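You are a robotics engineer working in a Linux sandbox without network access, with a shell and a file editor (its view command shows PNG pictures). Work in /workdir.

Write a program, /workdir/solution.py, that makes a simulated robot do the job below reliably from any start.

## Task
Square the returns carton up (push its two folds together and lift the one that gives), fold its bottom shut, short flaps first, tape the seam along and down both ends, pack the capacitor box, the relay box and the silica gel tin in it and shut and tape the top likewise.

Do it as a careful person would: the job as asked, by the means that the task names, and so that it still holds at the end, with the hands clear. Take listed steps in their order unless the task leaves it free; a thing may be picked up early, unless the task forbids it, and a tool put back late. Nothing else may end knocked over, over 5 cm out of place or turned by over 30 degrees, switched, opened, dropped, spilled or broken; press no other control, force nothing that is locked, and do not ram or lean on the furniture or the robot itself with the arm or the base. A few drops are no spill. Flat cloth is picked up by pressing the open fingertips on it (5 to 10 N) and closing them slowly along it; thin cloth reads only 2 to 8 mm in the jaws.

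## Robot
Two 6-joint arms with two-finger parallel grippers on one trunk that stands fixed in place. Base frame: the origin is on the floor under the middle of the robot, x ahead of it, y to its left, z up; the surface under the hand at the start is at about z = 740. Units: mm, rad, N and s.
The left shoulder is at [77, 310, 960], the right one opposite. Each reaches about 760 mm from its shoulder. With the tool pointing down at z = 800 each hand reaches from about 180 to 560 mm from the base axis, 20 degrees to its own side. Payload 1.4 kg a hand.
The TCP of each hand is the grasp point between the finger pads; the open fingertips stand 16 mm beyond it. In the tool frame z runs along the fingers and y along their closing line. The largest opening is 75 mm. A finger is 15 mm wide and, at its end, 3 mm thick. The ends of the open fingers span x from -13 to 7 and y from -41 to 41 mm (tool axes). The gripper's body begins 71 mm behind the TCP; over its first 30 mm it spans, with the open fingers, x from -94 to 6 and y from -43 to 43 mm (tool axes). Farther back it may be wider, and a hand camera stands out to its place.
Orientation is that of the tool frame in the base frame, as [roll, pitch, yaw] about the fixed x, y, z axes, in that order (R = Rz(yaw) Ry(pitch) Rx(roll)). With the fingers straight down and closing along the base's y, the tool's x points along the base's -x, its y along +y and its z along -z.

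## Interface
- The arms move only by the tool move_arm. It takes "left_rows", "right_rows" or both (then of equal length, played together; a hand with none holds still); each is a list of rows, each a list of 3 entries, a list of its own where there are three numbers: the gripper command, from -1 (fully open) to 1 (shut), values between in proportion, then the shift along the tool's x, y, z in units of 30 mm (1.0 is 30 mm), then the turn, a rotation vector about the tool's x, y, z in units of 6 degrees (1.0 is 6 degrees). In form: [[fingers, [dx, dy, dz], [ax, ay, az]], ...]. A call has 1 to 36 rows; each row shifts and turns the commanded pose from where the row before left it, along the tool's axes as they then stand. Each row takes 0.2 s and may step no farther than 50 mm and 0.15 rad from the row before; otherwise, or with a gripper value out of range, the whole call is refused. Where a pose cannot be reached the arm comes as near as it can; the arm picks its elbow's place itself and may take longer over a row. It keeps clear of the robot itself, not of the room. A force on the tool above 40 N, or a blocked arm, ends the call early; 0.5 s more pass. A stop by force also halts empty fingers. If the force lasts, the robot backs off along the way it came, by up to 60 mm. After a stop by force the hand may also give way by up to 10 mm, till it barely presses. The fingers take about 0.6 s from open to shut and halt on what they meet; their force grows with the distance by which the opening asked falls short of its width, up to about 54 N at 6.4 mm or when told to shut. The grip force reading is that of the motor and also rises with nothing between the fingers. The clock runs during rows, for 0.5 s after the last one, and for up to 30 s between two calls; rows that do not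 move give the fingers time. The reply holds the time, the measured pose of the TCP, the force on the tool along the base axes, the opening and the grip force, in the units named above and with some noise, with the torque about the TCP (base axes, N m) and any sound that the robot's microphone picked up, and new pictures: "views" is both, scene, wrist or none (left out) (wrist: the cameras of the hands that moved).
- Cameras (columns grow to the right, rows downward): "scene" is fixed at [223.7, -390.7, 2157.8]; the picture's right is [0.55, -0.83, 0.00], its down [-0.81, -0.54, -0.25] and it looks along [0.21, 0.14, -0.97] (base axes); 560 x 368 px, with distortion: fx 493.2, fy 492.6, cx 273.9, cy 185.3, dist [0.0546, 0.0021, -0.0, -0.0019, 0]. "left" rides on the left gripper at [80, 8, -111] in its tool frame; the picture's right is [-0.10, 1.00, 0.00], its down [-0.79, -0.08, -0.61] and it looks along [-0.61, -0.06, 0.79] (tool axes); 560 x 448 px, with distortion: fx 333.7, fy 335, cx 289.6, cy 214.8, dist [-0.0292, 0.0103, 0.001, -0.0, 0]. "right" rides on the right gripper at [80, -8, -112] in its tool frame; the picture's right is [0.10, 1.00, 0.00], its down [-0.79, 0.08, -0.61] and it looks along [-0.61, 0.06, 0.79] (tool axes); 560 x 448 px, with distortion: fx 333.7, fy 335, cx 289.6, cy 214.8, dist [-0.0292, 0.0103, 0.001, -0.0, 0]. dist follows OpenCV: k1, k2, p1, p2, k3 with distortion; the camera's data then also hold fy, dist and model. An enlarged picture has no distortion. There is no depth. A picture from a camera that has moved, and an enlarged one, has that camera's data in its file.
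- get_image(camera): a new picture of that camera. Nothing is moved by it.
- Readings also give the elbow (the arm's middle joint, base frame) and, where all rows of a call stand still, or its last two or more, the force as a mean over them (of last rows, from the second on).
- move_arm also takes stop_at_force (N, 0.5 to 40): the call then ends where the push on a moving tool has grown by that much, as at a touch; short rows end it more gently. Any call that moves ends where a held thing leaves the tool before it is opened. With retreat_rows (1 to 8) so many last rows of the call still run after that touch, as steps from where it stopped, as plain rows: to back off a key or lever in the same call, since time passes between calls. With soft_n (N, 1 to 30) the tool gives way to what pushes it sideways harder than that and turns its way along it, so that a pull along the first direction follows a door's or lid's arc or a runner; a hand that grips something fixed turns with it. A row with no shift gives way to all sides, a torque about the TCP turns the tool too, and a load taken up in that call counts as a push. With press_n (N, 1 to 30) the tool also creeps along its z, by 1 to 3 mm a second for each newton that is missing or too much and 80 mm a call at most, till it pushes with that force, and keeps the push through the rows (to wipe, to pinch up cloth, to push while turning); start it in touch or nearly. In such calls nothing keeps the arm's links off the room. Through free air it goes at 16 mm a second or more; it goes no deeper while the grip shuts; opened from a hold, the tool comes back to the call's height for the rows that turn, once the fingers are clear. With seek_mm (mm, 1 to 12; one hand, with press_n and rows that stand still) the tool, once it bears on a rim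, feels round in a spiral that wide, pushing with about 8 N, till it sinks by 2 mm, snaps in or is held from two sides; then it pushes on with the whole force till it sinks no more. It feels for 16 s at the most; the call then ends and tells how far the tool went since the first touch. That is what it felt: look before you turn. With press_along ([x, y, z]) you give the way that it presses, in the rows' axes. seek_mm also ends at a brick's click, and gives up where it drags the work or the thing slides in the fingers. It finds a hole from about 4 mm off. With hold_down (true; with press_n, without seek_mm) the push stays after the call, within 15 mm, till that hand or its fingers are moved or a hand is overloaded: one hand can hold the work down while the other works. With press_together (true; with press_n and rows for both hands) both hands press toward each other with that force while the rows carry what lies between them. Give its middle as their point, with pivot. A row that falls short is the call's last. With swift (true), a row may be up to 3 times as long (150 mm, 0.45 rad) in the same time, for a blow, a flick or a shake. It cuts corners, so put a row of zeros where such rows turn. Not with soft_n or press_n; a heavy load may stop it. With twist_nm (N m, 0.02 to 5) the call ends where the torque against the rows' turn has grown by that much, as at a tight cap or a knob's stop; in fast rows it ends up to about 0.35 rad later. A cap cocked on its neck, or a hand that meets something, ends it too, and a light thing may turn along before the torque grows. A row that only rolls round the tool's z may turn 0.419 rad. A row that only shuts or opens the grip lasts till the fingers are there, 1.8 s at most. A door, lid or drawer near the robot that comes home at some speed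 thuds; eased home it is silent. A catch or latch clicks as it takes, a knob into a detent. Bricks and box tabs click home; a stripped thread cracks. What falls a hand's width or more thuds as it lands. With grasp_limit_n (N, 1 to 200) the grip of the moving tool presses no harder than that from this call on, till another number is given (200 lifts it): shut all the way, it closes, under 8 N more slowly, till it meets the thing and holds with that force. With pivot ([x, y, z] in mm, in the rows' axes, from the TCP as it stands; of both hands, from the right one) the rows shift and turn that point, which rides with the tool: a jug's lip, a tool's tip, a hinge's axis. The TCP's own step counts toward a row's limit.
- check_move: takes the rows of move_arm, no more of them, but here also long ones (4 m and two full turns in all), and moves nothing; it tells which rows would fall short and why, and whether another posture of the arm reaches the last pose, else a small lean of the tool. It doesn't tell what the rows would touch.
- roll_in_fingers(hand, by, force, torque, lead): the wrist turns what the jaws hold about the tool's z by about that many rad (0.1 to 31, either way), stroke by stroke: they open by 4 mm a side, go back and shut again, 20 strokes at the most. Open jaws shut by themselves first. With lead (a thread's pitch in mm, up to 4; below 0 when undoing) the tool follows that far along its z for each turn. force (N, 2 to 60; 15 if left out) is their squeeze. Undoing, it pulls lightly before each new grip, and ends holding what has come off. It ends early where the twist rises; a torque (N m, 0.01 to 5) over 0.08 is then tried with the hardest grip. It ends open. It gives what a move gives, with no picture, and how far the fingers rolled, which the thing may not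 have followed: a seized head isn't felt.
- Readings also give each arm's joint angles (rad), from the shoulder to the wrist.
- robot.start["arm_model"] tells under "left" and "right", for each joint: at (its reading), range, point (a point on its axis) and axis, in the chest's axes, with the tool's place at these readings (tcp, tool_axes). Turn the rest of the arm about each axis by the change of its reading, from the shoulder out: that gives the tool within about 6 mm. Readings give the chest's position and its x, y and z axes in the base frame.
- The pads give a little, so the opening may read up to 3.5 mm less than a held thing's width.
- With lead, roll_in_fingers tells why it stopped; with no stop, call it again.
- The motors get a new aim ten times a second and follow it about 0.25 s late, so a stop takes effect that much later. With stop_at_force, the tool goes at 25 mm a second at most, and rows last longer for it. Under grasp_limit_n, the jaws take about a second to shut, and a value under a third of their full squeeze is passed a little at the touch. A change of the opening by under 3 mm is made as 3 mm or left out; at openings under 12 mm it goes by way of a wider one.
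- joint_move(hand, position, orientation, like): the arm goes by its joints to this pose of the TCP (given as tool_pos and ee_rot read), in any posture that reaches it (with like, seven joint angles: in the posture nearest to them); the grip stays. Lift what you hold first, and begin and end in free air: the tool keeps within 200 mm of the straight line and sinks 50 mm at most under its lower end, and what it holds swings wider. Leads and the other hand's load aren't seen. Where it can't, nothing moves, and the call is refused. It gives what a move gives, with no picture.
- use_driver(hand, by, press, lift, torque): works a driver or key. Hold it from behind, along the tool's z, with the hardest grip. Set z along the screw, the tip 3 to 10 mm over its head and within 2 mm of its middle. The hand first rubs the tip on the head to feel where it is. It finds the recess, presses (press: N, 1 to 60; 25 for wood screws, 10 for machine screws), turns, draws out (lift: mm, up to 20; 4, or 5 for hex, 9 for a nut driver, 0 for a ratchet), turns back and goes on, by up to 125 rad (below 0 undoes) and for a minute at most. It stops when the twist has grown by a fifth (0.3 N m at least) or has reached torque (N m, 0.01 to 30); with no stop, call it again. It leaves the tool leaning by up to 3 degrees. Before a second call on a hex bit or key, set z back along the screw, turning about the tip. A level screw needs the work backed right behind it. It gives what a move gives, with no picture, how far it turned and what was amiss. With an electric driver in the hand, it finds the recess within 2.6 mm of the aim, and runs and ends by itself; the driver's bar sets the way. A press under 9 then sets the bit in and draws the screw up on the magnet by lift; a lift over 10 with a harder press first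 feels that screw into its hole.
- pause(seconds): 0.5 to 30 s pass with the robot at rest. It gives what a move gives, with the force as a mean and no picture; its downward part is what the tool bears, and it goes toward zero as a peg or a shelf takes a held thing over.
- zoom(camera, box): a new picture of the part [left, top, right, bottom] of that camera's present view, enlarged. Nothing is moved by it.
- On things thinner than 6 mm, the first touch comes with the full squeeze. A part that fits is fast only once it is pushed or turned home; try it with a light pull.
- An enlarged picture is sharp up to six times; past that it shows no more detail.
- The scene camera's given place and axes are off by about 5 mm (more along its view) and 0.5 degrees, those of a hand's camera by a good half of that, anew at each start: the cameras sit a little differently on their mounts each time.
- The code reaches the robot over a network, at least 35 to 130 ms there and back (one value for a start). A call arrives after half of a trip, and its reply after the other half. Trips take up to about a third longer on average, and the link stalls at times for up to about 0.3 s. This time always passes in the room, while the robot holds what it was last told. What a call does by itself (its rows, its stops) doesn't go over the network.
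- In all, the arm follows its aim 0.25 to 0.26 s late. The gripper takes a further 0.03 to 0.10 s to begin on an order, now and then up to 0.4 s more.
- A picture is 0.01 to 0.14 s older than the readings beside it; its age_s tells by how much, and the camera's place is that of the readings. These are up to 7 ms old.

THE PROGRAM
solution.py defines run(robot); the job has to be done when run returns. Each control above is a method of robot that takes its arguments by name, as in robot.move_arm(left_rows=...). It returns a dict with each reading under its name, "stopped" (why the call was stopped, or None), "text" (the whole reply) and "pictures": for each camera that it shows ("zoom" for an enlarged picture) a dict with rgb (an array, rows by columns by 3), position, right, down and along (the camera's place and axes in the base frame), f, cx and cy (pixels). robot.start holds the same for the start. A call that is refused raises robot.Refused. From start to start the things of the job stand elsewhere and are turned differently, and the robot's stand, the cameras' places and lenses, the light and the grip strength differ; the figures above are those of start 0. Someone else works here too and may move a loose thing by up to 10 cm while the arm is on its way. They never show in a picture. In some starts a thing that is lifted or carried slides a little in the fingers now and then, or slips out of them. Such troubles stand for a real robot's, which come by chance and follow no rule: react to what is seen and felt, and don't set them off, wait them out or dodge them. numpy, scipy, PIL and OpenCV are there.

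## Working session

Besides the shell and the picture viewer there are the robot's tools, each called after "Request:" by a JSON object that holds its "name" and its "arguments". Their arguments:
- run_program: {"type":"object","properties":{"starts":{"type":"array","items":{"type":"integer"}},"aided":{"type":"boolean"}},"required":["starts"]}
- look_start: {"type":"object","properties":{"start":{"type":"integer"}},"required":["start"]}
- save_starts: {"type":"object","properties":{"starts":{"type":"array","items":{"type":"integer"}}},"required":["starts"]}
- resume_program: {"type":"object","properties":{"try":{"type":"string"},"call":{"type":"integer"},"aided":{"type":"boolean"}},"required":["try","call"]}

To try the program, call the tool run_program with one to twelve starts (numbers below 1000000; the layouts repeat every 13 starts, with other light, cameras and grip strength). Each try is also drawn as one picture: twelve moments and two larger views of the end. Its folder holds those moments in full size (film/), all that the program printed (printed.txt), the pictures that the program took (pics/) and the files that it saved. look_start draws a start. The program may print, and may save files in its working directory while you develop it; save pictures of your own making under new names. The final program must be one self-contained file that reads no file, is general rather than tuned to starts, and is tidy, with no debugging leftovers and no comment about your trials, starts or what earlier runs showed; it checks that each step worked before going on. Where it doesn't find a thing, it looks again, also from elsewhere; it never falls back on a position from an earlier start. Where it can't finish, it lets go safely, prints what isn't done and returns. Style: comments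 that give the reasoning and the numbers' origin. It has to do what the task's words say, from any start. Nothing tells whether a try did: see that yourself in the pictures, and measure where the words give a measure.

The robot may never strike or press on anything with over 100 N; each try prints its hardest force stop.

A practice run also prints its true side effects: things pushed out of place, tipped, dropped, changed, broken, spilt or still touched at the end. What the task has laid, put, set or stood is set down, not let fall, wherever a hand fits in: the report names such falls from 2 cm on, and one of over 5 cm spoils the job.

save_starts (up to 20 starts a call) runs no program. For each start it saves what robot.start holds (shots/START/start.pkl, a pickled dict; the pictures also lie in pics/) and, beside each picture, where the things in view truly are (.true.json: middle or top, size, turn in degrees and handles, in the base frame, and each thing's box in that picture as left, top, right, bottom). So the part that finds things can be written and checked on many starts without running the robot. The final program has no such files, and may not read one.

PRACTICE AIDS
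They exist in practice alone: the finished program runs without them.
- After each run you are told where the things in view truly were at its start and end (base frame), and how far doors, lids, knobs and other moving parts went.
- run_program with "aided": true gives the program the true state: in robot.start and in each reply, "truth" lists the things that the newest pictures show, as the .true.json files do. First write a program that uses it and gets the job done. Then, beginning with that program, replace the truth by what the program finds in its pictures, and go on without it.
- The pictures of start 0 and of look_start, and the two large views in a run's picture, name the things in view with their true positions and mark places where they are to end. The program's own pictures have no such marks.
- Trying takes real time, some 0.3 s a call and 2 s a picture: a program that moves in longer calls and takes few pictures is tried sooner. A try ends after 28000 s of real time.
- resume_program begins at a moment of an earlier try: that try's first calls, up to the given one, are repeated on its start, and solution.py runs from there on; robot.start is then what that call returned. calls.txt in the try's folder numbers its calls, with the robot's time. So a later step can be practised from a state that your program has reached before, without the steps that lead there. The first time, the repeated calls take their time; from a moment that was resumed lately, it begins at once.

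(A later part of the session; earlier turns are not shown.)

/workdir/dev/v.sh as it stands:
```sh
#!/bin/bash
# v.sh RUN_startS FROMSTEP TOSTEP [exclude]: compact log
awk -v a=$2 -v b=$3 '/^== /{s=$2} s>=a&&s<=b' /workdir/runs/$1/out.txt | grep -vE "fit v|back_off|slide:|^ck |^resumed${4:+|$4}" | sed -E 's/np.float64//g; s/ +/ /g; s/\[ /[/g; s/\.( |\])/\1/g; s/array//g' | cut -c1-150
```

```bash
cd /workdir; dev/v.sh 109_start127 9 11; cat src/i_packing.py
```

```text
== 9 pack the capacitor box call=353 t=719 real=1017 cpu=80
 look t=719 C(436,-195,y4,p90,s89)
 T KBF=90 cap[579 131 769]y138t7 [516 -182 792] y4 t90 mid=[429 -190] FBF=90 LBF=90 LW=88 rel[448 200 766]y-92t0 RBF=90 sil[369 128 771]y-112t0
 grip take_good left capacitor box (0, 30, 0)
 solid v039_solid cap([590 132 788],y-44) cap([589 136 785],y-41) 0.53
 take_good:51 t=729 | l [598 128 809] e=[1 -1 3] F=[-3 0 0]
 T KBF=90 KTF=4 cap[579 131 769]y138t7 [516 -185 792] y3 t90 mid=[429 -192] FBF=90 LBF=90 rel[448 200 766]y-92t0 RBF=90 RW=88 sil[369 128 771]y-112t0
 land:106 STOP t=736 | l [594 129 746] e=[0 0 0] F=[-3 0 2]
 land left 746
 take_good:57 t=737 | l [595 129 761] e=[-2 0 -2] F=[0 -1 -1]
 T KBF=90 KTF=4 cap[579 131 769]y138t7 [516 -185 792] y3 t90 mid=[429 -192] FBF=90 LBF=90 rel[448 200 766]y-92t0 RBF=90 RW=88 sil[369 128 771]y-112t0
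 take_good:58 t=740 | l [595 129 762] e=[-1 0 0] F=[0 0 1] w=54.4
 T KBF=90 KTF=4 cap[581 132 769]y137t5 [516 -185 792] y3 t90 mid=[429 -192] FBF=90 LBF=90 rel[448 200 766]y-92t0 RBF=90 RW=88 sil[369 128 771]y-112t0
WARN hits left 0 ball 36 row 0 of 7
 take_good:61 t=743 | l [593 130 816] e=[-4 1 -2] F=[2 -1 -1] w=54.2
 T KBF=90 KTF=4 cap[578 133 821]y137t6 [516 -185 792] y3 t90 mid=[429 -192] FBF=90 LBF=90 rel[448 200 766]y-92t0 RBF=90 RW=88 sil[369 128 771]y-112t0
 put_good:72 t=749 | l [366 16 789] e=[-3 1 -1] F=[-1 0 0] w=54.2
 T KBF=90 cap[352 19 795]y151t5 [516 -185 792] y3 t90 mid=[429 -192] FBF=90 LBF=90 LW=88 rel[448 200 766]y-92t0 RBF=90 sil[369 128 771]y-112t0
 land:106 STOP t=753 | l [368 15 756] e=[0 0 0] F=[0 0 -1] w=53.4
 land left 756
WARN hits left -14 ball 36 row 0 of 1
 put_good:76 t=754 | l [369 15 757] e=[0 0 1] F=[-1 1 0] w=64.4
 T KBF=90 cap[354 19 761]y149t0 [516 -185 792] y3 t90 mid=[429 -192] FBF=90 LBF=90 LW=88 rel[448 200 766]y-92t0 RBF=90 sil[369 128 771]y-112t0
 put_good:79 t=756 | l [367 15 835] e=[-2 1 -1] F=[1 1 -1] w=64.4
 T KBF=90 cap[354 19 761]y149t0 [516 -185 792] y3 t90 mid=[429 -192] FBF=90 LBF=90 LW=88 rel[448 200 766]y-92t0 RBF=90 sil[369 128 771]y-112t0
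 grip take_good right capacitor box (180, 25, 0)
 solid v040_solid cap([360 20 786],y150) cap([369 13 787],y149) 0.93
 take_good:51 t=772 | r [381 6 801] e=[4 -2 -1] F=[-2 -3 0]
 T KBF=90 KTF=4 cap[354 19 761]y149t0 [517 -182 792] y3 t90 mid=[430 -189] FBF=90 LBF=90 LW=88 rel[448 200 766]y-92t0 RBF=90 sil[369 128 771]y-112t0
 make_up:100 t=773 | r [377 8 801] e=[4 -2 -2] F=[1 0 0]
 land:106 STOP t=778 | r [378 8 752] e=[0 0 0] F=[0 0 2]
 land right 752
 take_good:57 t=780 | r [377 8 767] e=[3 -2 -2] F=[0 0 -1]
 T KBF=90 KTF=4 cap[354 19 761]y149t0 [517 -182 792] y3 t90 mid=[430 -189] FBF=90 LBF=90 LW=88 rel[448 200 766]y-92t0 RBF=90 sil[369 128 771]y-112t0
 take_good:58 t=783 | r [377 8 768] e=[4 -1 -1] F=[1 2 0] w=53.2
 T KBF=90 KTF=4 cap[352 17 761]y149t0 [517 -182 792] y3 t90 mid=[430 -189] FBF=90 LBF=90 LW=88 rel[448 200 766]y-92t0 RBF=90 sil[369 128 771]y-112t0
 take_good:61 t=786 | r [376 7 822] e=[3 -2 -2] F=[1 0 -2] w=53.2
 T KBF=90 KTF=4 cap[351 17 815]y149t0 [517 -182 792] y3 t90 mid=[430 -189] FBF=90 LBF=90 LW=88 rel[448 200 766]y-92t0 RBF=90 sil[369 128 771]y-112t0
 pack:143 t=800 | r [431 -143 849] e=[-1 1 1] F=[-1 -1 -1] w=53.2
 pack:144 t=802 | r [404 -146 827] e=[1 0 -2] F=[2 0 -1] w=53.2
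 put_good:72 t=803 | r [403 -147 797] e=[0 -1 3] F=[0 0 -1] w=53.2
 T KBF=90 cap[393 -161 793]y-87t1 [513 -179 792] y5 t90 mid=[427 -189] FBF=90 LBF=90 LW=88 rel[448 200 766]y-92t0 RBF=90 sil[369 128 771]y-112t0
 land:106 STOP t=806 | r [403 -146 772] e=[0 0 0] F=[1 1 0] w=53.2
 land right 772
 put_good:76 t=808 | r [404 -146 772] e=[1 0 0] F=[-1 -1 0] w=64.2
 T KBF=90 cap[391 -162 768]y-86t3 [510 -178 792] y5 t90 mid=[424 -188] FBF=90 LBF=90 LW=88 rel[448 200 766]y-92t0 RBF=90 sil[369 128 771]y-112t0
 put_good:79 t=813 | r [433 -143 986] e=[1 1 2] F=[-3 0 -1] w=64.2
 T KBF=90 cap[391 -162 768]y-86t3 [510 -178 792] y5 t90 mid=[424 -188] FBF=90 LBF=90 LW=88 rel[448 200 766]y-92t0 RBF=90 sil[369 128 771]y-112t0
== 10 pack the relay box call=401 t=813 real=1124 cpu=88
 look t=818 C(430,-193,y5,p90,s89)
 T KBF=90 cap[391 -162 768]y-86t3 [510 -178 792] y5 t90 mid=[424 -188] LW=88 rel[448 200 766]y-92t0 RBF=90 sil[369 128 771]y-112t0
 grip take_good left relay box (0, 0, 0)
 solid v043_solid rel([456 203 782],y88) rel([453 203 782],y88) 0.91
 take_good:51 t=827 | l [456 204 797] e=[3 -2 1] F=[0 0 1]
 T cap[391 -162 768]y-86t3 [510 -178 792] y5 t90 mid=[424 -188] FBF=90 LBF=90 LW=88 rel[448 200 766]y-92t0 RBF=90 sil[369 128 771]y-112t0
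 make_up:100 t=828 | l [453 206 794] e=[3 -2 -2] F=[2 -1 -1]
 land:106 STOP t=833 | l [453 207 748] e=[0 0 0] F=[1 1 2]
 land left 748
 take_good:57 t=834 | l [453 206 763] e=[3 -2 -2] F=[2 0 -1]
 T cap[391 -162 768]y-86t3 [510 -178 792] y5 t90 mid=[424 -188] FBF=90 LBF=90 LW=88 rel[448 200 766]y-92t0 RBF=90 sil[369 128 771]y-112t0
 take_good:58 t=838 | l [453 207 764] e=[3 -2 -1] F=[0 0 -1] w=47.2
 T cap[391 -162 768]y-86t3 [510 -178 792] y5 t90 mid=[424 -188] FBF=90 LBF=90 LW=88 rel[448 200 766]y-92t0 RBF=90 sil[369 128 771]y-112t0
 take_good:61 t=841 | l [453 208 819] e=[3 -1 -1] F=[-2 0 -2] w=47.2
 T cap[391 -162 768]y-86t3 [510 -178 792] y5 t90 mid=[424 -188] LBF=90 LW=88 rel[448 200 821]y-92t0 RBF=90 sil[369 128 771]y-112t0
 put_good:72 t=847 | l [333 22 781] e=[1 1 0] F=[-1 0 -1] w=47.2
 T KBF=90 cap[391 -162 768]y-86t3 [510 -178 792] y5 t90 mid=[424 -188] FBF=90 LBF=90 LW=88 rel[324 18 781]y-150t1 sil[369 128 771]y-112t0
 land:106 STOP t=850 | l [333 20 758] e=[0 0 0] F=[1 0 1] w=47.2
 land left 758
WARN hits left -6 ball 36 row 0 of 1
 put_good:76 t=852 | l [333 21 758] e=[1 -1 0] F=[0 1 0] w=58.2
 T KBF=90 cap[391 -162 768]y-86t3 [510 -178 792] y5 t90 mid=[424 -188] FBF=90 LBF=90 LW=88 rel[325 17 758]y-150t0 sil[369 128 771]y-112t0
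 put_good:79 t=854 | l [333 21 823] e=[0 0 -3] F=[0 0 -2] w=58.2
 T KBF=90 cap[391 -162 768]y-86t3 [510 -178 792] y5 t90 mid=[424 -188] FBF=90 LBF=90 LW=88 rel[325 17 758]y-150t0 sil[369 128 771]y-112t0
 grip take_good right relay box (0, 25, 0)
 solid v044_solid rel([330 20 780],y30) rel([342 20 781],y30) 0.81
 take_good:51 t=866 | r [351 26 799] e=[0 1 2] F=[-1 -2 0]
 T KBF=90 cap[391 -162 768]y-86t3 [510 -178 792] y5 t90 mid=[424 -188] FBF=90 LBF=90 LW=88 rel[325 17 758]y-150t0 RBF=90 sil[369 128 771]y-112t0
 land:106 STOP t=872 | r [350 26 751] e=[0 0 0] F=[1 0 1]
 land right 751
 take_good:57 t=873 | r [349 26 767] e=[-1 1 -1] F=[-1 0 -1]
 T KBF=90 cap[391 -162 768]y-86t3 [510 -178 792] y5 t90 mid=[424 -188] FBF=90 LBF=90 LW=88 rel[325 17 758]y-150t0 RBF=90 sil[369 128 771]y-112t0
 take_good:58 t=877 | r [349 26 767] e=[-2 1 -1] F=[1 0 0] w=47.2
 T KBF=90 cap[391 -162 768]y-86t3 [510 -178 792] y5 t90 mid=[424 -188] FBF=90 LBF=90 LW=88 rel[324 19 758]y-150t0 RBF=90 sil[369 128 771]y-112t0
 take_good:61 t=880 | r [348 23 821] e=[-3 -2 -2] F=[-1 -1 -2] w=47.2
 T KBF=90 cap[391 -162 768]y-86t3 [510 -178 792] y5 t90 mid=[424 -188] FBF=90 LBF=90 LW=88 rel[323 17 811]y-150t0 RBF=90 sil[369 128 771]y-112t0
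 pack:143 t=892 | r [426 -143 842] e=[-2 -1 -1] F=[-2 -1 0] w=47.2
 pack:144 t=895 | r [466 -140 823] e=[-2 -2 0] F=[-2 0 0] w=47.2
 put_good:72 t=896 | r [466 -140 787] e=[-2 -2 -1] F=[0 0 -1] w=47.2
 T KBF=90 cap[391 -162 768]y-86t3 [510 -178 792] y5 t90 mid=[424 -188] FBF=90 LBF=90 LW=88 rel[456 -151 780]y-85t11 RBF=90 sil[369 128 771]y-112t0
 land:106 STOP t=899 | r [465 -140 776] e=[0 0 0] F=[-2 0 0] w=47.2
 land:106 STOP t=900 | r [465 -139 776] e=[0 0 0] F=[1 1 2] w=47.2
 land:106 STOP t=902 | r [465 -139 774] e=[0 0 0] F=[-1 -1 2] w=47.6
 land right 774
 put_good:76 t=903 | r [467 -138 775] e=[-1 -1 1] F=[0 0 0] w=57.6
 T KBF=90 cap[386 -163 768]y-85t3 [509 -177 792] y5 t90 mid=[423 -187] FBF=90 LBF=90 LW=88 rel[458 -152 765]y-84t4 RBF=90 sil[369 128 771]y-112t0
 put_good:79 t=908 | r [427 -141 978] e=[-1 0 0] F=[0 -1 0] w=57.6
 T KBF=90 cap[386 -163 768]y-85t3 [509 -177 792] y5 t90 mid=[423 -187] FBF=90 LBF=90 LW=88 rel[458 -152 765]y-84t4 RBF=90 sil[369 128 771]y-112t0
== 11 pack the silica gel tin call=453 t=908 real=1228 cpu=93
 look t=914 C(429,-193,y5,p90,s89)
 T KBF=90 cap[386 -163 768]y-85t3 [509 -177 792] y5 t90 mid=[423 -187] LW=88 rel[458 -152 765]y-84t4 RBF=90 sil[369 128 771]y-112t0
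 grip take_good right silica gel tin (0, 30, 0)
WARN arms -20
 | right hand out of reach, approached as far as the arm can: row 27 (row 27: the arm would meet the other arm; short by 4.0 mm and 0.0 rad)
Trying to pack the silica gel tin: an arm was stopped on its way.
 look t=928 C(429,-192,y5,p90,s89)
 T KBF=90 cap[386 -163 768]y-85t3 [509 -177 792] y5 t90 mid=[423 -187] FBF=90 LBF=90 LW=88 rel[458 -152 765]y-84t4 RBF=90 sil[369 128 771]y-112t0
 match_gun G(427,-537,y50) 1 0.06
 gun G(427,-537,y50) 1
 look t=935 C(429,-192,y5,p90,s89)
 T KBF=90 cap[386 -163 768]y-85t3 [509 -177 792] y5 t90 mid=[423 -187] LW=88 rel[458 -152 765]y-84t4 RBF=90 sil[369 128 771]y-112t0
 rim v050_rim sil([376 128 793],y1) 0.96
 grip take_good right silica gel tin (0, 30, 0)
 solid v051_solid sil([376 128 793],y1) sil([396 126 801],y-2) 0.64
WARN arms -8
 | right hand out of reach, approached as far as the arm can: row 4 (row 4: the arm would meet the other arm; short by 5.0 mm and 0.0 rad)
 take_good:51 STOP t=949 | r [370 127 820] e=[0 0 0] F=[-3 -5 0]
 T KBF=90 cap[386 -163 768]y-85t3 [509 -177 792] y5 t90 mid=[423 -187] FBF=90 LBF=90 LW=88 rel[458 -152 765]y-84t4 RBF=90 sil[369 128 771]y-112t0
Trying to pack the silica gel tin: the silica gel tin is out of reach.
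WARN arms 2
WARN arms 2
WARN arms 2
WARN arms 2
 look t=955 C(429,-192,y5,p90,s89)
 T KBF=90 cap[386 -163 768]y-85t3 [509 -177 792] y5 t90 mid=[423 -187] FBF=90 LBF=90 LW=88 rel[458 -152 765]y-84t4 RBF=90 sil[369 128 771]y-112t0
 match_gun G(427,-537,y50) 1 0.05
 gun G(427,-537,y50) 1
 look t=966 C(430,-192,y5,p90,s89)
 T KBF=90 cap[386 -163 768]y-85t3 [509 -177 792] y5 t90 mid=[423 -187] LW=88 rel[458 -152 765]y-84t4 RBF=90 sil[369 128 771]y-112t0
 rim v055_rim sil([376 128 793],y0) 0.97
 grip take_good right silica gel tin (0, 30, 0)
 solid v056_solid sil([376 128 793],y0) sil([396 126 800],y-2) 0.63
WARN arms -8
 | right hand out of reach, approached as far as the arm can: row 4 (row 4: the arm would meet the other arm; short by 4.0 mm and 0.0 rad)
 take_good:51 STOP t=978 | r [369 126 820] e=[0 0 0] F=[-1 -2 1]
 T KBF=90 cap[386 -163 768]y-85t3 [509 -177 792] y5 t90 mid=[423 -187] FBF=90 LBF=90 LW=88 rel[458 -152 765]y-84t4 RBF=90 sil[369 128 771]y-112t0
Trying to pack the silica gel tin: the silica gel tin is out of reach.
 look t=984 C(430,-192,y5,p90,s89)
 T KBF=90 cap[386 -163 768]y-85t3 [509 -177 792] y5 t90 mid=[423 -187] FBF=90 LBF=90 LW=88 rel[458 -152 765]y-84t4 RBF=90 sil[369 128 771]y-112t0
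 | right hand out of reach, approached as far as the arm can: row 1 (row 1: the arm would meet the other arm; short by 8.0 mm and 0.035 rad)
Trying to pack the silica gel tin: an arm was stopped on its way.
 look t=995 C(430,-192,y5,p90,s89)
 T KBF=90 cap[386 -163 768]y-85t3 [509 -177 792] y5 t90 mid=[423 -187] FBF=90 LBF=90 LW=88 rel[458 -152 765]y-84t4 RBF=90 sil[369 128 771]y-112t0
 match_gun G(426,-537,y49) 1 0.06
 gun G(426,-537,y49) 1
 look t=1005 C(430,-192,y5,p90,s89)
 T KBF=90 cap[386 -163 768]y-85t3 [509 -177 792] y5 t90 mid=[423 -187] LW=88 rel[458 -152 765]y-84t4 RBF=90 sil[369 128 771]y-112t0
 rim v061_rim sil([376 128 793],y2) 0.97
 grip take_good right silica gel tin (0, 30, 0)
 solid v062_solid sil([376 128 793],y2) sil([395 127 801],y1) 0.55
WARN arms -8
 | right hand out of reach, approached as far as the arm can: row 4 (row 4: the arm would meet the other arm; short by 7.0 mm and 0.0 rad)
 take_good:51 STOP t=1018 | r [367 125 821] e=[0 0 0] F=[-2 -2 1]
 T KBF=90 cap[386 -163 768]y-85t3 [509 -177 792] y5 t90 mid=[423 -187] FBF=90 LBF=90 LW=88 rel[458 -152 765]y-84t4 RBF=90 sil[369 128 771]y-112t0
Trying to pack the silica gel tin: the silica gel tin is out of reach.
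 look t=1024 C(430,-192,y5,p90,s89)
 T KBF=90 cap[386 -163 768]y-85t3 [509 -177 792] y5 t90 mid=[423 -187] FBF=90 LBF=90 LW=88 rel[458 -152 765]y-84t4 RBF=90 sil[369 128 771]y-112t0
 match_gun G(426,-538,y49) 1 0.06
 gun G(426,-538,y49) 1
 look t=1034 C(430,-192,y5,p90,s89)
 T KBF=90 cap[386 -163 768]y-85t3 [509 -177 792] y5 t90 mid=[423 -187] LW=88 rel[458 -152 765]y-84t4 RBF=90 sil[369 128 771]y-112t0
 rim v066_rim sil([376 128 793],y0) 0.97
 grip take_good right silica gel tin (0, 30, 0)
 solid v067_solid sil([376 128 793],y0) sil([396 126 801],y-4) 0.66
WARN arms -8
 | right hand out of reach, approached as far as the arm can: row 4 (row 4: the arm would meet the other arm; short by 5.0 mm and 0.0 rad)
 take_good:51 STOP t=1047 | r [369 128 820] e=[0 0 0] F=[-2 -2 0]
 T KBF=90 cap[386 -163 768]y-85t3 [509 -177 792] y5 t90 mid=[423 -187] FBF=90 LBF=90 LW=88 rel[458 -152 765]y-84t4 RBF=90 sil[369 128 771]y-112t0
Trying to pack the silica gel tin: the silica gel tin is out of reach.
 look t=1053 C(430,-192,y5,p90,s89)
 T KBF=90 cap[386 -163 768]y-85t3 [509 -177 792] y5 t90 mid=[423 -187] FBF=90 LBF=90 LW=88 rel[458 -152 765]y-84t4 RBF=90 sil[369 128 771]y-112t0
 | right hand out of reach, approached as far as the arm can: row 1 (row 1: the arm would meet the other arm; short by 5.0 mm and 0.035 rad)
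Trying to pack the silica gel tin: an arm was stopped on its way.
GAVE UP pack the silica gel tin
 T KBF=90 cap[386 -163 768]y-85t3 [509 -177 792] y5 t90 mid=[423 -187] FBF=90 LBF=90 LW=88 rel[458 -152 765]y-84t4 RBF=90 sil[369 128 771]y-112t0
WARN arms -20
 | right hand out of reach, approached as far as the arm can: row 1 (row 1: the arm would meet the other arm; short by 6.0 mm and 0.0 rad)
END t=1063
 T end KBF=90 cap[386 -163 768]y-85t3 [509 -177 792] y5 t90 mid=[423 -187] FBF=90 LBF=90 LW=88 rel[458 -152 765]y-84t4 RBF=90 sil[369 128 771]y-112t0


class Packing(Bench):
    """Packs the goods. The right hand reaches into the carton; the left one passes it what lies too far."""
    # Places (u, v) on the carton's floor that the hand can reach between the upright flaps.
    SLOTS = {"capacitor box": (-42, -29), "relay box": (-42, 40), "silica gel tin": (58, -12)}
    LEANS = (0, 10, 20, 30, 40, 50, -15)

    def hold_rooms(self, hand, goods, holds, boxes):
        """The room for each hold (columns) on each of some goods (rows), on it and above it."""
        p, R = stack(good.pose(hold) for good in goods for hold in holds)
        rooms = [self.arms.room(hand, p + by, R, boxes, -1) for by in (0 * Z, 50 * Z, R @ vec(20, 0, -75))]
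        return np.min(rooms, 0).reshape(len(goods), len(holds))

    def best_hold(self, hand, good, lean, boxes):
        """The best hold with this lean, and its worth: the room, less a share for being askew.
        Jaws that are up to 24 degrees off a box's sides still pull it straight as they shut."""
        headings = range(0, 360, 15) if good.round else [way + off for way in (0, 180) for off in (0, -12, 12, -24, 24)]
        holds = list(itertools.product(headings, [lean], (0, -10, 10, -20, 20)))
        askew = [0.35 * abs(side) + 0.3 * abs(wrap(heading, 180)) * (not good.round) for heading, _, side in holds]
        worth = np.minimum(self.hold_rooms(hand, [good], holds, boxes)[0], 15) - askew
        return worth.max(), holds[worth.argmax()]

    def slot(self, name):
        """The places that a good passes on its way down into the carton, where it ends in its slot."""
        carton, (u, v), height = self.carton, self.SLOTS[name], Good.SIZES[name][2]
        return [Good(name, carton.at(u, share * v, 8 + height + up), carton.yaw + 90)
                for up, share in ((215, 0), (170, 0), (125, 0), (80, 0), (60, 1), (0, 1))]

    def find_good(self, name):
        """Looks for a good with the scene camera, and where that fails, with the left hand's."""
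        self.goods[name] = None
        self.eyes.make_way(grid(np.arange(260, 740, 40), np.arange(-80, 400, 40)), self.boxes())
        self.goods[name] = self.spot_good(self.eyes.view(), name)
        for x, y in ((480, 120), (630, 120), (630, 280), (480, 280), (330, 200), (340, 40), (560, -10)):
            if self.goods[name]:
                return
            spot = vec(x, y, TABLE_Z + 6 + Good.SIZES[name][2])
            good, score = match_rim(self.eyes.peer("left", spot, Z, self.boxes(), [210]), Good(name, spot, 0), 110, 2.0, 88)
            self.goods[name] = good if score > 0.55 else None
        self.expect(self.goods[name], "the %s is not to be found" % name)

    def take_good(self, hand, name, hold):
        arms, guess = self.arms, self.goods[name]
        p, R = guess.pose(hold)
        arms.travel({hand: (p + R @ vec(20, 0, -75), R)}, self.boxes(), {hand: -1})
        seen, score = match_solid(self.eyes.from_hand(hand), guess)
        self.confirm(score > 0.45, guess.top, name)
        x, y, _ = (seen.top - guess.top) * (score > 0.33)
        good = self.goods[name] = guess.moved(x, y)
        self.expect(arms.move({hand: good.pose(hold, 38)}, step=12), "the %s is out of reach" % name)
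        arms.make_up(hand)
        # The lower fingertip feels for what the good stands on; both then shut some 12 mm above that.
        tilt = 41 * abs(np.sin(hold[2] * DEG))
        level = good.top[2] - good.size[2] + tilt
        self.expect(arms.land(hand, level + 6, 75) < level + 24, "a finger came down on the %s" % name)
        arms.move({hand: arms.shifted(hand, (5 + max(12 - tilt, 0)) * Z)}, step=5)
        arms.fingers({hand: 1}, 7, grasp_limit_n=12)  # no harder than is good for a light box
        self.held[hand], arms.load[hand] = (good, hold), good.balls(hold)
        above = {hand: arms.shifted(hand, 55 * Z)}
        if not arms.move(above, step=8):  # a box that settles in the jaws ends the move as if it had left them
            arms.move(above, step=8)
        self.mind_good(hand)

    def mind_good(self, hand):
        good = self.held[hand][0]  # held askew, it reads wider than it is
        self.expect(-6 < self.arms.width(hand) - good.size[1] < 12, "the %s is not in the hand" % good.name)

    def put_good(self, hand, good, hold, away):
        """Lowers a good until it stands, and lets go. `away` is where the hand goes from there."""
        arms = self.arms
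        arms.move({hand: good.pose(hold, 25)}, step=10)
        arms.land(hand, good.top[2] - 18, 55)
        self.expect(arms.pose(hand)[0][2] - good.pose(hold)[0][2] < 22, "the %s came down on something" % good.name)
        self.expect(arms.width(hand) > 20, "the %s is not in the hand" % good.name)
        arms.fingers({hand: max(1 - (max(arms.width(hand), good.size[1]) + 10) / 37.5, -1)})
        del self.held[hand]
        arms.load[hand] = NOTHING
        arms.move({hand: arms.shifted(hand, 30 * Z)}, *[{hand: pose} for pose in away], step=15)

    def draw_out(self, good, boxes):
        """Drags a good that lies too far out, or hemmed in, to where the left hand can take it."""
        def worth(way):
            clear = min(box_gaps((good.top + share * way + good.rim()[0] - 15 * Z, 0), boxes).min() for share in (0.5, 1))
            return max(self.best_hold("left", good.moved(*way[:2]), lean, boxes)[0] for lean in (0, 20, 40)) + 10 * min(clear, 0)

        self.drag("left", good.top, 20, max((length * way for length in (40, 80) for way in CIRCLE[::4]), key=worth), 11)

    def pass_on(self, name, lean, boxes):
        """The left hand sets a good where the right one can take it with this lean."""
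        good = self.goods[name]
        places = [Good(name, vec(x, y, TABLE_Z + 4 + good.size[2]), yaw) for x in range(300, 511, 30) for y in range(-70, 171, 30)
                  for yaw in ([0] if good.round else range(0, 180, 30)) if x > self.table.near + 35]
        gaps = np.array([box_gaps((place.top + place.rim()[0] - 20 * Z, 0), boxes).min() for place in places])
        places = [place for place, gap in zip(places, gaps) if gap > max(min(gaps.max() - 5, 27), 10)] or [good]
        headings = range(0, 360, 45 if good.round else 180)
        taking = self.hold_rooms("right", places, [(heading, lean, 0) for heading in headings], boxes).max(1)
        # On the bare mat a good stands straighter than on the edge of the board.
        bare = np.array([self.table.gap(place.top + place.rim()[0]).min() > 0 for place in places])
        plans = []
        for own in self.LEANS:
            worth, hold = self.best_hold("left", good, own, boxes)
            # A good that comes down tilted by 12 degrees turns flat in the jaws.
            holds = [(heading, own - tilt, 0) for tilt in (0, 12) for heading in headings]
            putting = self.hold_rooms("left", places, holds, boxes).clip(max=18) - [0.4 * (own - lean) for _, lean, _ in holds]
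            scores = np.minimum(np.minimum(putting.max(1), taking), 18) + 4 * bare
            best = scores.argmax()
            plans.append((min(worth + 6, scores[best]) + 0.2 * worth - 0.03 * abs(own), hold, scores[best], places[best], holds[putting[best].argmax()]))
        _, hold, room, place, put = max(plans, key=lambda plan: plan[0])
        if self.hold_rooms("left", [good], [hold], boxes) < -2:
            self.draw_out(good, boxes)
            raise Trouble("the %s had to be drawn within reach" % name)
        if room < 7 and not self.stands_at(self.carton, FOLD_SPOTS[-3:]):
            self.bring(FOLD_SPOTS[-3:])
            raise Trouble("there was no room to pass the %s on" % name)
        self.take_good("left", name, hold)
        self.arms.travel({"left": place.pose(put, 55)}, self.boxes(), step=25)
        self.put_good("left", place, put, [place.pose(put, 70)])
        self.goods[name] = place

    def pack(self, name):
        arms = self.arms
        self.look()
        self.bring(FOLD_SPOTS)
        if self.trial or not self.goods[name]:
            self.find_good(name)
        way = self.slot(name)
        holds = list(itertools.product((0, 180), range(10, 36, 5), (0, -6, 6, -12, 12)))
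        rooms = arms.room("right", *stack(good.pose(hold) for good in way for hold in holds), self.carton.well(), -0.6).reshape(len(way), -1)
        # Brushing a flap from the inside does no harm, but coming down on its edge does.
        worth = np.minimum(rooms[:4].min(0), 20) + np.minimum(rooms[4:].min(0), 6) - np.abs(holds) @ vec(0, 0.05, 0.3)
        hold = holds[worth.argmax()]
        good, self.goods[name] = self.goods[name], None
        boxes, self.goods[name] = self.boxes(), good
        if self.best_hold("right", good, hold[1], boxes)[0] < 8:
            self.pass_on(name, hold[1], boxes)
        taking = self.best_hold("right", self.goods[name], hold[1], boxes)[1]
        self.eyes.make_way(np.vstack([self.goods[name].top + 240 * CIRCLE, self.carton.rim()]), self.boxes(), ["left"])
        self.take_good("right", name, taking)
        arms.travel({"right": way[0].pose(hold)}, self.boxes(), step=25)
        self.mind_good("right")
        self.expect(self.still_there(), "the carton has been moved")
        self.expect(arms.move(*[{"right": good.pose(hold)} for good in way[1:4]], step=10, stop_at_force=12), "the hand met a flap's edge")
        arms.move({"right": way[4].pose(hold)}, step=6)
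        self.put_good("right", way[5], hold, [good.pose(hold) for good in way[4::-1]])
        del self.goods[name]
```

```bash
cd /workdir; dev/v.sh 109_start141 0 7 | head -230
```

```text
== 0 find the things call=0 t=0 real=0 cpu=0
 joints [0.1 -0 0.1 0.8 0.1 0.9] [-0.7 -0.1 0.1 1 1 0 ] [-6.4 5.4 0 ] 0.8328678922565886
 rim v003_rim rel([530 145 782],y90) 0.97
 rim v004_rim cap([645 81 788],y-45) 0.85
 rim v005_rim sil([414 128 793],y-1) 0.92
 match_gun G(539,-587,y-1) 1 0.11
 gun G(539,-587,y-1) 1
== 1 open the carton call=50 t=76 real=92 cpu=11
 shove C(450,-280,y2,p0,s2) -> C(450,-280,y2,p0,s2) [(([-160., -100., 10]), ([0.4, 0 , -0.9])), (([160., 100., 10]), ([0 , 0.4, -0.9]))]
 land:106 STOP t=89 | l [417 -66 752] e=[0 0 0] F=[-2 2 0]
 land left 752
 land:106 STOP t=92 | r [616 -385 755] e=[0 0 0] F=[0 0 1]
 land right 755
 look t=110 C(450,-279,y2,p0,s2)
 T [452 -193 742] y2 t0 mid=[452 -193]
 land:106 STOP t=118 | l [443 -55 744] e=[0 0 0] F=[1 1 0]
 land left 744
 land:106 STOP t=121 | r [459 -509 743] e=[0 0 0] F=[-3 1 3]
 land right 743
 lift_fold:107 t=126 | l [439 -55 744] e=[0 13 -9] F=[-1 9 2] | r [468 -467 744] e=[9 -30 5] F=[0 -10 1]
 swing:85 t=129 | l [436 -55 744] e=[-1 25 -14] F=[-1 16 6] | r [469 -460 764] e=[17 -47 5] F=[1 -14 0]
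 swing:85 t=132 | l [436 -57 745] e=[-4 37 -23] F=[0 20 8] | r [468 -456 766] e=[26 -71 4] F=[2 -24 3]
 swing:85 t=134 | l [435 -57 745] e=[-4 40 -25] F=[-1 24 10] | r [468 -456 766] e=[27 -76 4] F=[2 -24 4]
 swing:85 t=138 | l [436 -53 743] e=[0 9 -2] F=[0 9 7] | r [467 -427 847] e=[8 -19 5] F=[-1 -7 2]
 swing:85 t=140 | l [436 -52 743] e=[-1 6 -1] F=[1 7 6] | r [465 -388 884] e=[7 -13 6] F=[2 -5 3]
 swing:85 t=142 | l [437 -52 743] e=[-1 3 1] F=[1 6 6] | r [463 -349 903] e=[6 -10 6] F=[1 -3 5]
 swing:85 t=143 | l [437 -52 743] e=[-1 2 1] F=[-3 7 7] | r [461 -303 911] e=[6 -8 6] F=[0 -3 5]
 swing:85 t=145 | l [437 -52 743] e=[-2 2 2] F=[1 7 6] | r [457 -253 903] e=[3 -2 3] F=[-2 -2 2]
 swing:85 t=147 | l [437 -52 743] e=[-2 1 2] F=[-2 8 5] | r [451 -220 887] e=[0 -9 2] F=[-2 -4 0]
 swing:85 t=158 | l [438 -56 743] e=[-1 -2 2] F=[-1 2 2] | r [455 -268 903] e=[1 0 0] F=[1 1 0]
 swing:85 t=161 | l [439 -58 743] e=[1 -2 2] F=[-2 3 3] | r [457 -326 901] e=[0 1 0] F=[-1 0 0]
 lift_fold:119 t=164 | l [438 -38 765] e=[0 -2 -1] F=[1 0 -1] | r [458 -396 911] e=[0 1 1] F=[-2 0 -1]
 look t=169 C(443,-205,y1,p0,s74)
 T [447 -182 742] y2 t0 mid=[448 -207] LW=73
== 2 stand it up call=90 t=169 real=220 cpu=20
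 grip take_flaps {'right': (2, 25, -15, 1, -15)}
 take_flaps:132 t=179 | r [344 -208 906] e=[0 0 1] F=[0 1 -2] w=56.6
 take_flaps:133 t=182 | r [344 -209 910] e=[0 -1 4] F=[1 0 1] w=2.8
 stand_up:227 t=188 | r [511 -183 986] e=[5 2 6] F=[0 0 6] w=2.8
 | right hand out of reach, approached as far as the arm can: row 1 (row 1: the arm can't take that pose from this posture; short by 0.0 mm and 0.052 
 leave_flaps:148 STOP t=190 | r [515 -183 989] e=[0 0 0] F=[1 0 0] w=29.7
 leave_flaps:148 t=192 | r [473 -180 1032] e=[-7 -3 -8] F=[-3 -3 -2] w=29.7
 look t=198 C(418,-186,y1,p90,s74)
 T KBF=5 [342 -167 876] y2 t90 mid=[427 -187] LW=74
== 3 square it up call=101 t=198 real=255 cpu=24
 grip take_flaps {'left': (3, 0, -30, -1, -24), 'right': (1, 0, 30, 1, 0)}
 take_flaps:132 t=206 | l [425 -71 976] e=[0 0 0] F=[0 0 0] w=56.2 | r [429 -311 976] e=[0 -1 1] F=[0 1 2] w=56.6
 take_flaps:133 t=208 | l [427 -60 970] e=[1 11 -5] F=[3 1 3] w=2.8 | r [431 -317 976] e=[1 -6 2] F=[0 -3 3] w=2.8
 twist:178 t=212 | l [465 -54 971] e=[-11 14 -9] F=[-2 4 -3] w=2.6 | r [455 -311 983] e=[10 -6 3] F=[-1 -2 1] w=2.8
 T KBF=5 [393 -241 880] y-3 t88 mid=[466 -194] LBF=-16 LW=126
 twist:180 t=231 | l [447 -60 970] e=[-4 12 -5] F=[1 0 3] w=2.6 | r [475 -317 977] e=[4 -6 2] F=[0 -3 1] w=2.8
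 T KBF=5 [374 -208 878] y8 t90 mid=[461 -199] LBF=-19 LW=88
 leave_flaps:148 t=232 | l [450 -70 974] e=[0 3 -2] F=[0 0 0] w=29.6 | r [473 -312 975] e=[1 -2 0] F=[0 0 0] w=29.7
 leave_flaps:148 t=234 | l [431 -75 1041] e=[0 -1 0] F=[1 -2 0] w=29.6 | r [452 -313 1039] e=[1 -1 -1] F=[0 0 -1] w=29.7
 look t=238 C(448,-191,y10,p90,s80)
 T KBF=5 [369 -199 876] y10 t90 mid=[456 -194] LBF=-6 LW=83
Trying to square it up: the carton does not stay square.
 let_go:42 t=242 | l [315 232 984] e=[1 0 0] F=[1 -1 0] w=44.5
 let_go:42 t=246 | r [452 -313 1039] e=[0 0 -1] F=[2 0 0] w=44.7
 look t=248 C(447,-190,y10,p90,s79)
 T KBF=5 [369 -199 876] y10 t90 mid=[456 -194] LBF=-6 LW=83
 match_gun G(537,-590,y-1) 1 0.04
 gun G(537,-590,y-1) 1
== 4 fold the bottom's short flaps call=126 t=253 real=342 cpu=29
 grip take_flaps {'left': (3, 0, -30, -1, -24), 'right': (1, 0, 30, 1, 0)}
 take_flaps:132 t=262 | l [437 -76 977] e=[-1 0 2] F=[0 0 0] w=56.6 | r [477 -311 975] e=[-1 0 0] F=[-1 -1 -1] w=56.3
 take_flaps:133 t=265 | l [435 -65 971] e=[-2 10 -4] F=[-2 4 2] w=2.8 | r [482 -320 978] e=[4 -9 4] F=[1 -4 3] w=2.8
 twist:178 t=268 | l [465 -57 972] e=[-10 11 -8] F=[-4 7 -2] w=2.6 | r [455 -311 983] e=[10 -6 3] F=[0 -1 -1] w=2.8
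 T KBF=5 [393 -242 881] y-4 t88 mid=[466 -196] LBF=-17 LW=127
 twist:180 t=287 | l [447 -62 971] e=[-3 10 -5] F=[2 1 6] w=2.6 | r [476 -319 978] e=[5 -8 4] F=[0 -3 1] w=2.8
 T KBF=5 [376 -211 879] y6 t90 mid=[463 -203] LBF=-19 LW=89
 leave_flaps:148 t=288 | l [450 -71 976] e=[0 1 0] F=[1 0 1] w=29.6 | r [473 -313 975] e=[1 -3 0] F=[1 0 0] w=29.7
 leave_flaps:148 t=290 | l [430 -75 1040] e=[-1 -1 -1] F=[-1 1 -1] w=29.6 | r [452 -312 1039] e=[1 0 -1] F=[1 1 -1] w=29.7
 look t=293 C(449,-192,y9,p90,s81)
 T KBF=5 [370 -202 876] y9 t90 mid=[457 -196] LBF=-6 LW=85
Trying to fold the bottom's short flaps: the carton does not stay square.
 let_go:42 t=298 | l [313 232 983] e=[-1 0 -1] F=[1 -1 -1] w=44.5
 let_go:42 t=301 | r [452 -312 1039] e=[0 0 -1] F=[1 0 0] w=44.7
 look t=303 C(449,-193,y9,p90,s81)
 T KBF=5 [370 -202 876] y9 t90 mid=[457 -196] LBF=-6 LW=85
 match_gun G(537,-589,y-1) 1 0.05
 gun G(537,-589,y-1) 1
 grip take_flaps {'right': (0, 0, -15, 1, -8)}
 take_flaps:132 t=320 | r [364 -191 975] e=[0 2 0] F=[2 0 1] w=55.5
 take_flaps:133 t=322 | r [362 -192 974] e=[-2 1 -1] F=[-1 0 0] w=2.6
 flare:273 t=334 | l [557 -142 984] e=[-10 -9 1] F=[-7 2 0] | r [366 -192 974] e=[14 4 3] F=[3 1 0] w=2.6
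 T KBF=-9 [380 -202 877] y10 t90 mid=[467 -195] FBF=-9 LBF=-6 LW=85
 flare:274 t=337 | l [492 -160 1042] e=[0 -1 2] F=[-1 2 -2] | r [363 -194 974] e=[-1 2 2] F=[-2 0 0] w=2.6
 T [375 -202 877] y10 t88 mid=[462 -195] FBF=-5 LBF=-6 LW=84
 leave_flaps:148 t=339 | r [363 -193 975] e=[-1 0 0] F=[-1 0 0] w=29.6
 leave_flaps:148 t=341 | r [366 -203 1039] e=[1 0 -1] F=[-2 1 -1] w=29.6
 look t=345 C(453,-196,y11,p90,s83)
 T [372 -203 876] y10 t90 mid=[459 -196] LBF=-6 LW=84
 grip take_flaps {'left': (3, 0, -60, -1, 0), 'right': (1, 0, 30, 1, 0)}
 take_flaps:132 t=354 | l [445 -75 984] e=[-1 0 2] F=[0 -1 1] w=56.2 | r [484 -314 974] e=[-1 0 0] F=[0 -1 0] w=56.6
 take_flaps:133 t=357 | l [445 -73 981] e=[0 2 0] F=[2 -2 1] w=2.6 | r [486 -317 975] e=[0 -2 0] F=[1 -1 2] w=2.8
 twist:178 t=359 | l [453 -67 985] e=[-1 1 -1] F=[-1 1 -1] w=2.6 | r [471 -314 979] e=[0 -3 -1] F=[2 -1 1] w=2.6
 T [369 -201 881] y5 t90 mid=[456 -193] LW=90
 twist:180 t=362 | l [453 -67 981] e=[-1 0 0] F=[-1 1 2] w=2.6 | r [471 -313 975] e=[0 -3 0] F=[2 0 1] w=2.6
 T [369 -201 877] y5 t90 mid=[456 -193] LW=90
 leave_flaps:148 t=364 | l [454 -67 982] e=[-1 0 0] F=[-1 0 1] w=29.6 | r [471 -312 975] e=[-1 -1 0] F=[1 0 0] w=29.6
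 leave_flaps:148 t=366 | l [421 -71 1045] e=[0 -1 -2] F=[0 1 0] w=29.6 | r [451 -312 1040] e=[-1 0 0] F=[0 1 -1] w=29.6
 look t=370 C(450,-193,y5,p90,s89)
 T [369 -201 876] y4 t90 mid=[456 -195] LBF=-4 LW=90
 fold_short_flaps:318 t=385 | l [448 -136 895] e=[4 -9 7] F=[1 -3 3] | r [457 -253 891] e=[0 6 3] F=[0 3 2]
 T [372 -199 876] y5 t90 mid=[459 -195] LBF=123 LW=88 RBF=124
 fold_short_flaps:320 t=409 | l [444 -119 977] e=[0 -1 -1] F=[0 0 0] | r [456 -266 978] e=[-1 2 0] F=[-2 0 0]
 T [371 -198 876] y5 t90 mid=[458 -194] LBF=74 LW=88 RBF=75
 look t=414 C(453,-194,y5,p90,s87)
 T [371 -198 876] y5 t90 mid=[458 -194] LBF=74 LW=88 RBF=75
 folded 3 73
 folded 1 76
== 5 fold the bottom's far flap call=190 t=414 real=547 cpu=47
 grip take_flaps {'left': (2, 103, -74, -1)}
 take_flaps:132 t=422 | l [533 -104 990] e=[-2 0 0] F=[-2 2 0] w=56.6
 take_flaps:133 t=424 | l [534 -104 990] e=[-1 0 1] F=[1 -2 2] w=2.8
 fold_long_flap:354 t=433 | r [428 -132 915] e=[0 1 4] F=[1 0 4]
 T [366 -199 876] y5 t90 mid=[453 -195] LBF=103 LW=88 RBF=102
 bend:341 t=437 | l [486 -108 971] e=[0 0 2] F=[3 -2 1] w=2.8
 T KBF=47 [365 -199 876] y5 t90 mid=[452 -195] LBF=103 LW=88 RBF=103
 fold_long_flap:356 t=439 | r [427 -132 968] e=[0 1 0] F=[0 0 0]
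 T KBF=47 [365 -199 876] y5 t90 mid=[452 -195] LBF=85 LW=88 RBF=89
 bend:341 t=441 | l [474 -109 952] e=[-1 0 2] F=[-1 2 2] w=2.8
 T KBF=68 [365 -199 877] y5 t90 mid=[452 -195] LBF=88 LW=88 RBF=89
 fold_long_flap:364 t=456 | r [481 -220 949] e=[9 0 10] F=[-2 -1 10]
 T KBF=70 [365 -199 876] y5 t90 mid=[452 -195] LBF=88 LW=88 RBF=89
 leave_flaps:148 t=458 | l [477 -108 955] e=[-1 0 -1] F=[0 0 0] w=29.7
 leave_flaps:148 t=460 | l [456 -47 962] e=[-1 1 -3] F=[1 -1 0] w=29.7
 fold_long_flap:366 t=462 | r [478 -220 928] e=[5 0 8] F=[-1 0 12]
 T KBF=90 [367 -199 876] y5 t90 mid=[454 -195] LBF=90 LW=88 RBF=90
 fold_long_flap:369 t=477 | r [503 -219 999] e=[0 0 1] F=[-3 0 -1]
 T KBF=53 [366 -199 876] y5 t90 mid=[453 -195] LBF=86 LW=88 RBF=89
 look t=484 C(447,-194,y5,p90,s88)
 T KBF=53 [366 -199 876] y5 t90 mid=[453 -195] LBF=86 LW=88 RBF=89
 folded 2 52
== 6 fold the bottom's near flap call=217 t=484 real=638 cpu=55
 grip take_flaps {'left': (0, -103, 74, 1)}
 take_flaps:132 t=492 | l [351 -111 988] e=[-2 1 -1] F=[-1 2 1] w=56.6
 take_flaps:133 t=495 | l [352 -111 989] e=[-1 1 0] F=[0 0 0] w=2.6
 bend:341 t=498 | l [400 -108 973] e=[1 0 4] F=[0 0 3] w=2.6
 T KBF=51 [363 -203 879] y5 t90 mid=[450 -196] FBF=45 LBF=87 LW=90 RBF=88
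 bend:341 t=500 | l [411 -106 953] e=[0 0 4] F=[-2 0 2] w=2.6
 T KBF=51 [362 -203 878] y5 t90 mid=[449 -197] FBF=66 LBF=89 LW=89 RBF=88
 fold_long_flap:364 t=508 | r [426 -217 951] e=[4 6 11] F=[-4 -2 13]
 T KBF=51 [367 -202 876] y6 t90 mid=[454 -195] FBF=69 LBF=89 LW=89 RBF=88
 leave_flaps:148 t=509 | l [407 -105 955] e=[-1 1 -2] F=[0 0 -1] w=29.7
 leave_flaps:148 t=511 | l [418 -42 964] e=[-1 1 -1] F=[1 -1 0] w=29.7
 fold_long_flap:366 t=514 | r [432 -216 930] e=[11 7 13] F=[-2 -1 11]
 T KBF=51 [369 -201 876] y6 t90 mid=[456 -194] FBF=90 LBF=90 LW=89 RBF=90
 fold_long_flap:369 t=529 | r [407 -216 1001] e=[0 2 0] F=[0 1 0]
 T KBF=51 [369 -201 876] y7 t90 mid=[456 -193] FBF=53 LBF=89 LW=88 RBF=89
 look t=534 C(451,-191,y7,p90,s88)
 T KBF=51 [369 -201 876] y7 t90 mid=[456 -193] FBF=53 LBF=89 LW=88 RBF=89
 folded 0 58
== 7 tape the bottom call=238 t=534 real=700 cpu=60
 shove C(450,-180,y39,p90,s88) -> C(450,-180,y39,p90,s88) [(([-124., 0., 151]), ([0.8, 0 , -0.6])), (([124., 0., 151]), ([-0.6, 0.7, -0.4]))]
 look t=559 C(446,-177,y42,p90,s88)
 T KBF=51 [384 -234 876] y42 t90 mid=[450 -178] FBF=53 LBF=89 LW=88 RBF=89
 take_gun:138 t=564 | r [487 -601 805] e=[0 1 2] F=[0 -2 1] w=60.4
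 take_gun:139 t=567 | r [486 -602 767] e=[0 0 4] F=[0 1 1] w=60.4
 take_gun:140 t=568 | r [487 -602 756] e=[1 1 3] F=[0 0 1] w=60.4
 take_gun:141 t=570 | r [487 -602 756] e=[1 1 3] F=[0 0 2] w=21.8
 lift_gun:147 t=572 | r [476 -598 773] e=[-9 4 -7] F=[1 0 -5] w=21.8
 carry_gun:201 t=575 | r [406 -585 781] e=[-3 -4 -2] F=[0 0 -3] w=21.8
WARN hits right -3 ball 40 row 6 of 7
 put_gun:155 t=577 | r [410 -582 756] e=[0 -1 4] F=[0 -1 4] w=21.8
WARN hits right -3 ball 40 row 0 of 1
 put_gun:156 t=580 | r [410 -582 756] e=[0 -1 5] F=[-1 -1 0] w=59.8
 put_gun:159 t=581 | r [410 -579 825] e=[0 1 0] F=[-1 -1 -1] w=59.8
 tape:247 t=593 | l [426 -158 934] e=[18 -23 30] F=[0 -1 12]
 T KBF=90 [384 -234 876] y42 t90 mid=[450 -178] FBF=90 LBF=90 LW=88 RBF=90
 tape:249 t=595 | l [429 -161 932] e=[25 -30 38] F=[1 -1 14] w=46.8
 T KBF=90 [384 -234 876] y42 t90 mid=[450 -178] FBF=90 LBF=90 LW=88 RBF=90
 take_gun:138 t=604 | r [405 -590 804] e=[0 2 3] F=[0 1 1] w=59.8
 take_gun:139 t=607 | r [406 -590 764] e=[0 2 3] F=[-1 0 1] w=59.8
 take_gun:140 t=608 | r [406 -590 754] e=[0 1 4] F=[0 -1 0] w=59.8
 take_gun:141 t=610 | r [405 -590 754] e=[0 1 4] F=[3 -2 2] w=21.8
 lift_gun:147 t=612 | r [402 -596 774] e=[-3 -4 -5] F=[-1 2 -5] w=21.8
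 | heard: thud stopped in row 24 (right hand): the held thing left the tool; the commanded pose is now the measured one
WARN reach left 0.02 [-51.8 47.8 38.3 47.3 2.6 -2.5]
 tape:269 t=623 | l [455 -191 1058] e=[9 -11 47] F=[0 0 -1] w=46.8
 T KBF=53 [383 -234 876] y41 t90 mid=[450 -179] FBF=53 LBF=89 LW=88 gun[449 5 -160] y88 t0 RBF=89
Trying to tape the bottom: an arm was stopped on its way.
 look t=633 C(445,-177,y41,p90,s90)
 T KBF=53 [383 -234 876] y41 t90 mid=[450 -179] FBF=53 LBF=89 LW=88 RBF=89
 match_gun G(744,-515,y88) 1 0.12
 match_gun G(744,-515,y88) 1 0.14
 gun G(744,-515,y88) 1
 land:106 STOP t=652 | r [715 -482 827] e=[0 0 0] F=[-3 1 0]
 land:106 STOP t=655 | r [717 -483 799] e=[0 0 0] F=[3 -1 0]
 land right 799
 drag:251 t=663 | r [553 -491 848] e=[-1 1 -2] F=[0 0 -2]
 match_gun G(604,-503,y115) 1 0.13
 match_gun G(604,-507,y114) 1 0.09
 gun G(604,-507,y114) 1
 land:106 STOP t=687 | r [560 -484 796] e=[0 0 0] F=[-1 1 1]
 land right 796
 drag:251 t=694 | r [428 -500 840] e=[-2 0 -2] F=[0 -1 -1]
 match_gun G(495,-506,y129) 1 0.05
 gun G(495,-506,y129) 1
 take_gun:138 t=704 | r [555 -548 803] e=[0 0 2] F=[0 0 0] w=59.7
 take_gun:139 t=707 | r [554 -549 762] e=[-1 0 1] F=[1 0 0] w=59.7
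 take_gun:140 t=708 | r [554 -549 755] e=[-1 0 4] F=[-2 1 4] w=59.6
 take_gun:141 t=710 | r [556 -550 756] e=[0 -2 5] F=[1 -2 7] w=22.2
 lift_gun:147 t=712 | r [555 -552 775] e=[0 -3 -5] F=[1 -1 -6] w=21.8
 carry_gun:201 t=716 | r [395 -596 777] e=[-7 1 -5] F=[1 -1 -5] w=21.8
WARN hits right -3 ball 40 row 6 of 7
 put_gun:155 t=718 | r [397 -596 755] e=[-6 1 5] F=[-6 2 17] w=21.8
WARN hits right -3 ball 40 row 0 of 1
 put_gun:156 t=720 | r [404 -602 755] e=[2 -5 4] F=[-2 0 10] w=59.7
 put_gun:159 t=722 | r [401 -598 822] e=[-2 0 -1] F=[0 1 -1] w=59.8
 tape:247 t=731 | l [441 -171 958] e=[32 -36 52] F=[0 0 4]
 T KBF=69 [383 -234 876] y41 t90 mid=[450 -179] FBF=65 LBF=89 LW=88 RBF=89
 tape:249 t=732 | l [441 -171 951] e=[36 -41 56] F=[0 0 6] w=47.3
 T KBF=78 [384 -233 876] y41 t90 mid=[451 -178] FBF=76 LBF=89 LW=88 RBF=89
Trying to tape the bottom: the flaps do not go flat.
 look t=751 C(446,-178,y41,p90,s90)
 T KBF=53 [385 -235 876] y41 t90 mid=[452 -180] FBF=53 LBF=88 LW=89 RBF=88
 match_gun G(433,-533,y52) 1 0.08
 gun G(433,-533,y52) 1
 tape:247 t=765 | l [444 -171 958] e=[34 -35 52] F=[0 -1 4]
 T KBF=69 [384 -235 876] y41 t90 mid=[451 -180] FBF=67 LBF=89 LW=89 RBF=89
 tape:249 t=767 | l [445 -171 950] e=[39 -40 55] F=[0 -2 5] w=47.4
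 T KBF=79 [384 -235 876] y41 t90 mid=[451 -180] FBF=78 LBF=89 LW=89 RBF=89
Trying to tape the bottom: the flaps do not go flat.
 look t=785 C(447,-179,y41,p90,s89)
 T KBF=53 [386 -236 876] y41 t90 mid=[453 -180] FBF=53 LBF=88 LW=89 RBF=88
 match_gun G(433,-533,y52) 1 0.08
 gun G(433,-533,y52) 1
 tape:247 t=796 | l [445 -172 957] e=[34 -35 52] F=[-2 3 4]
```

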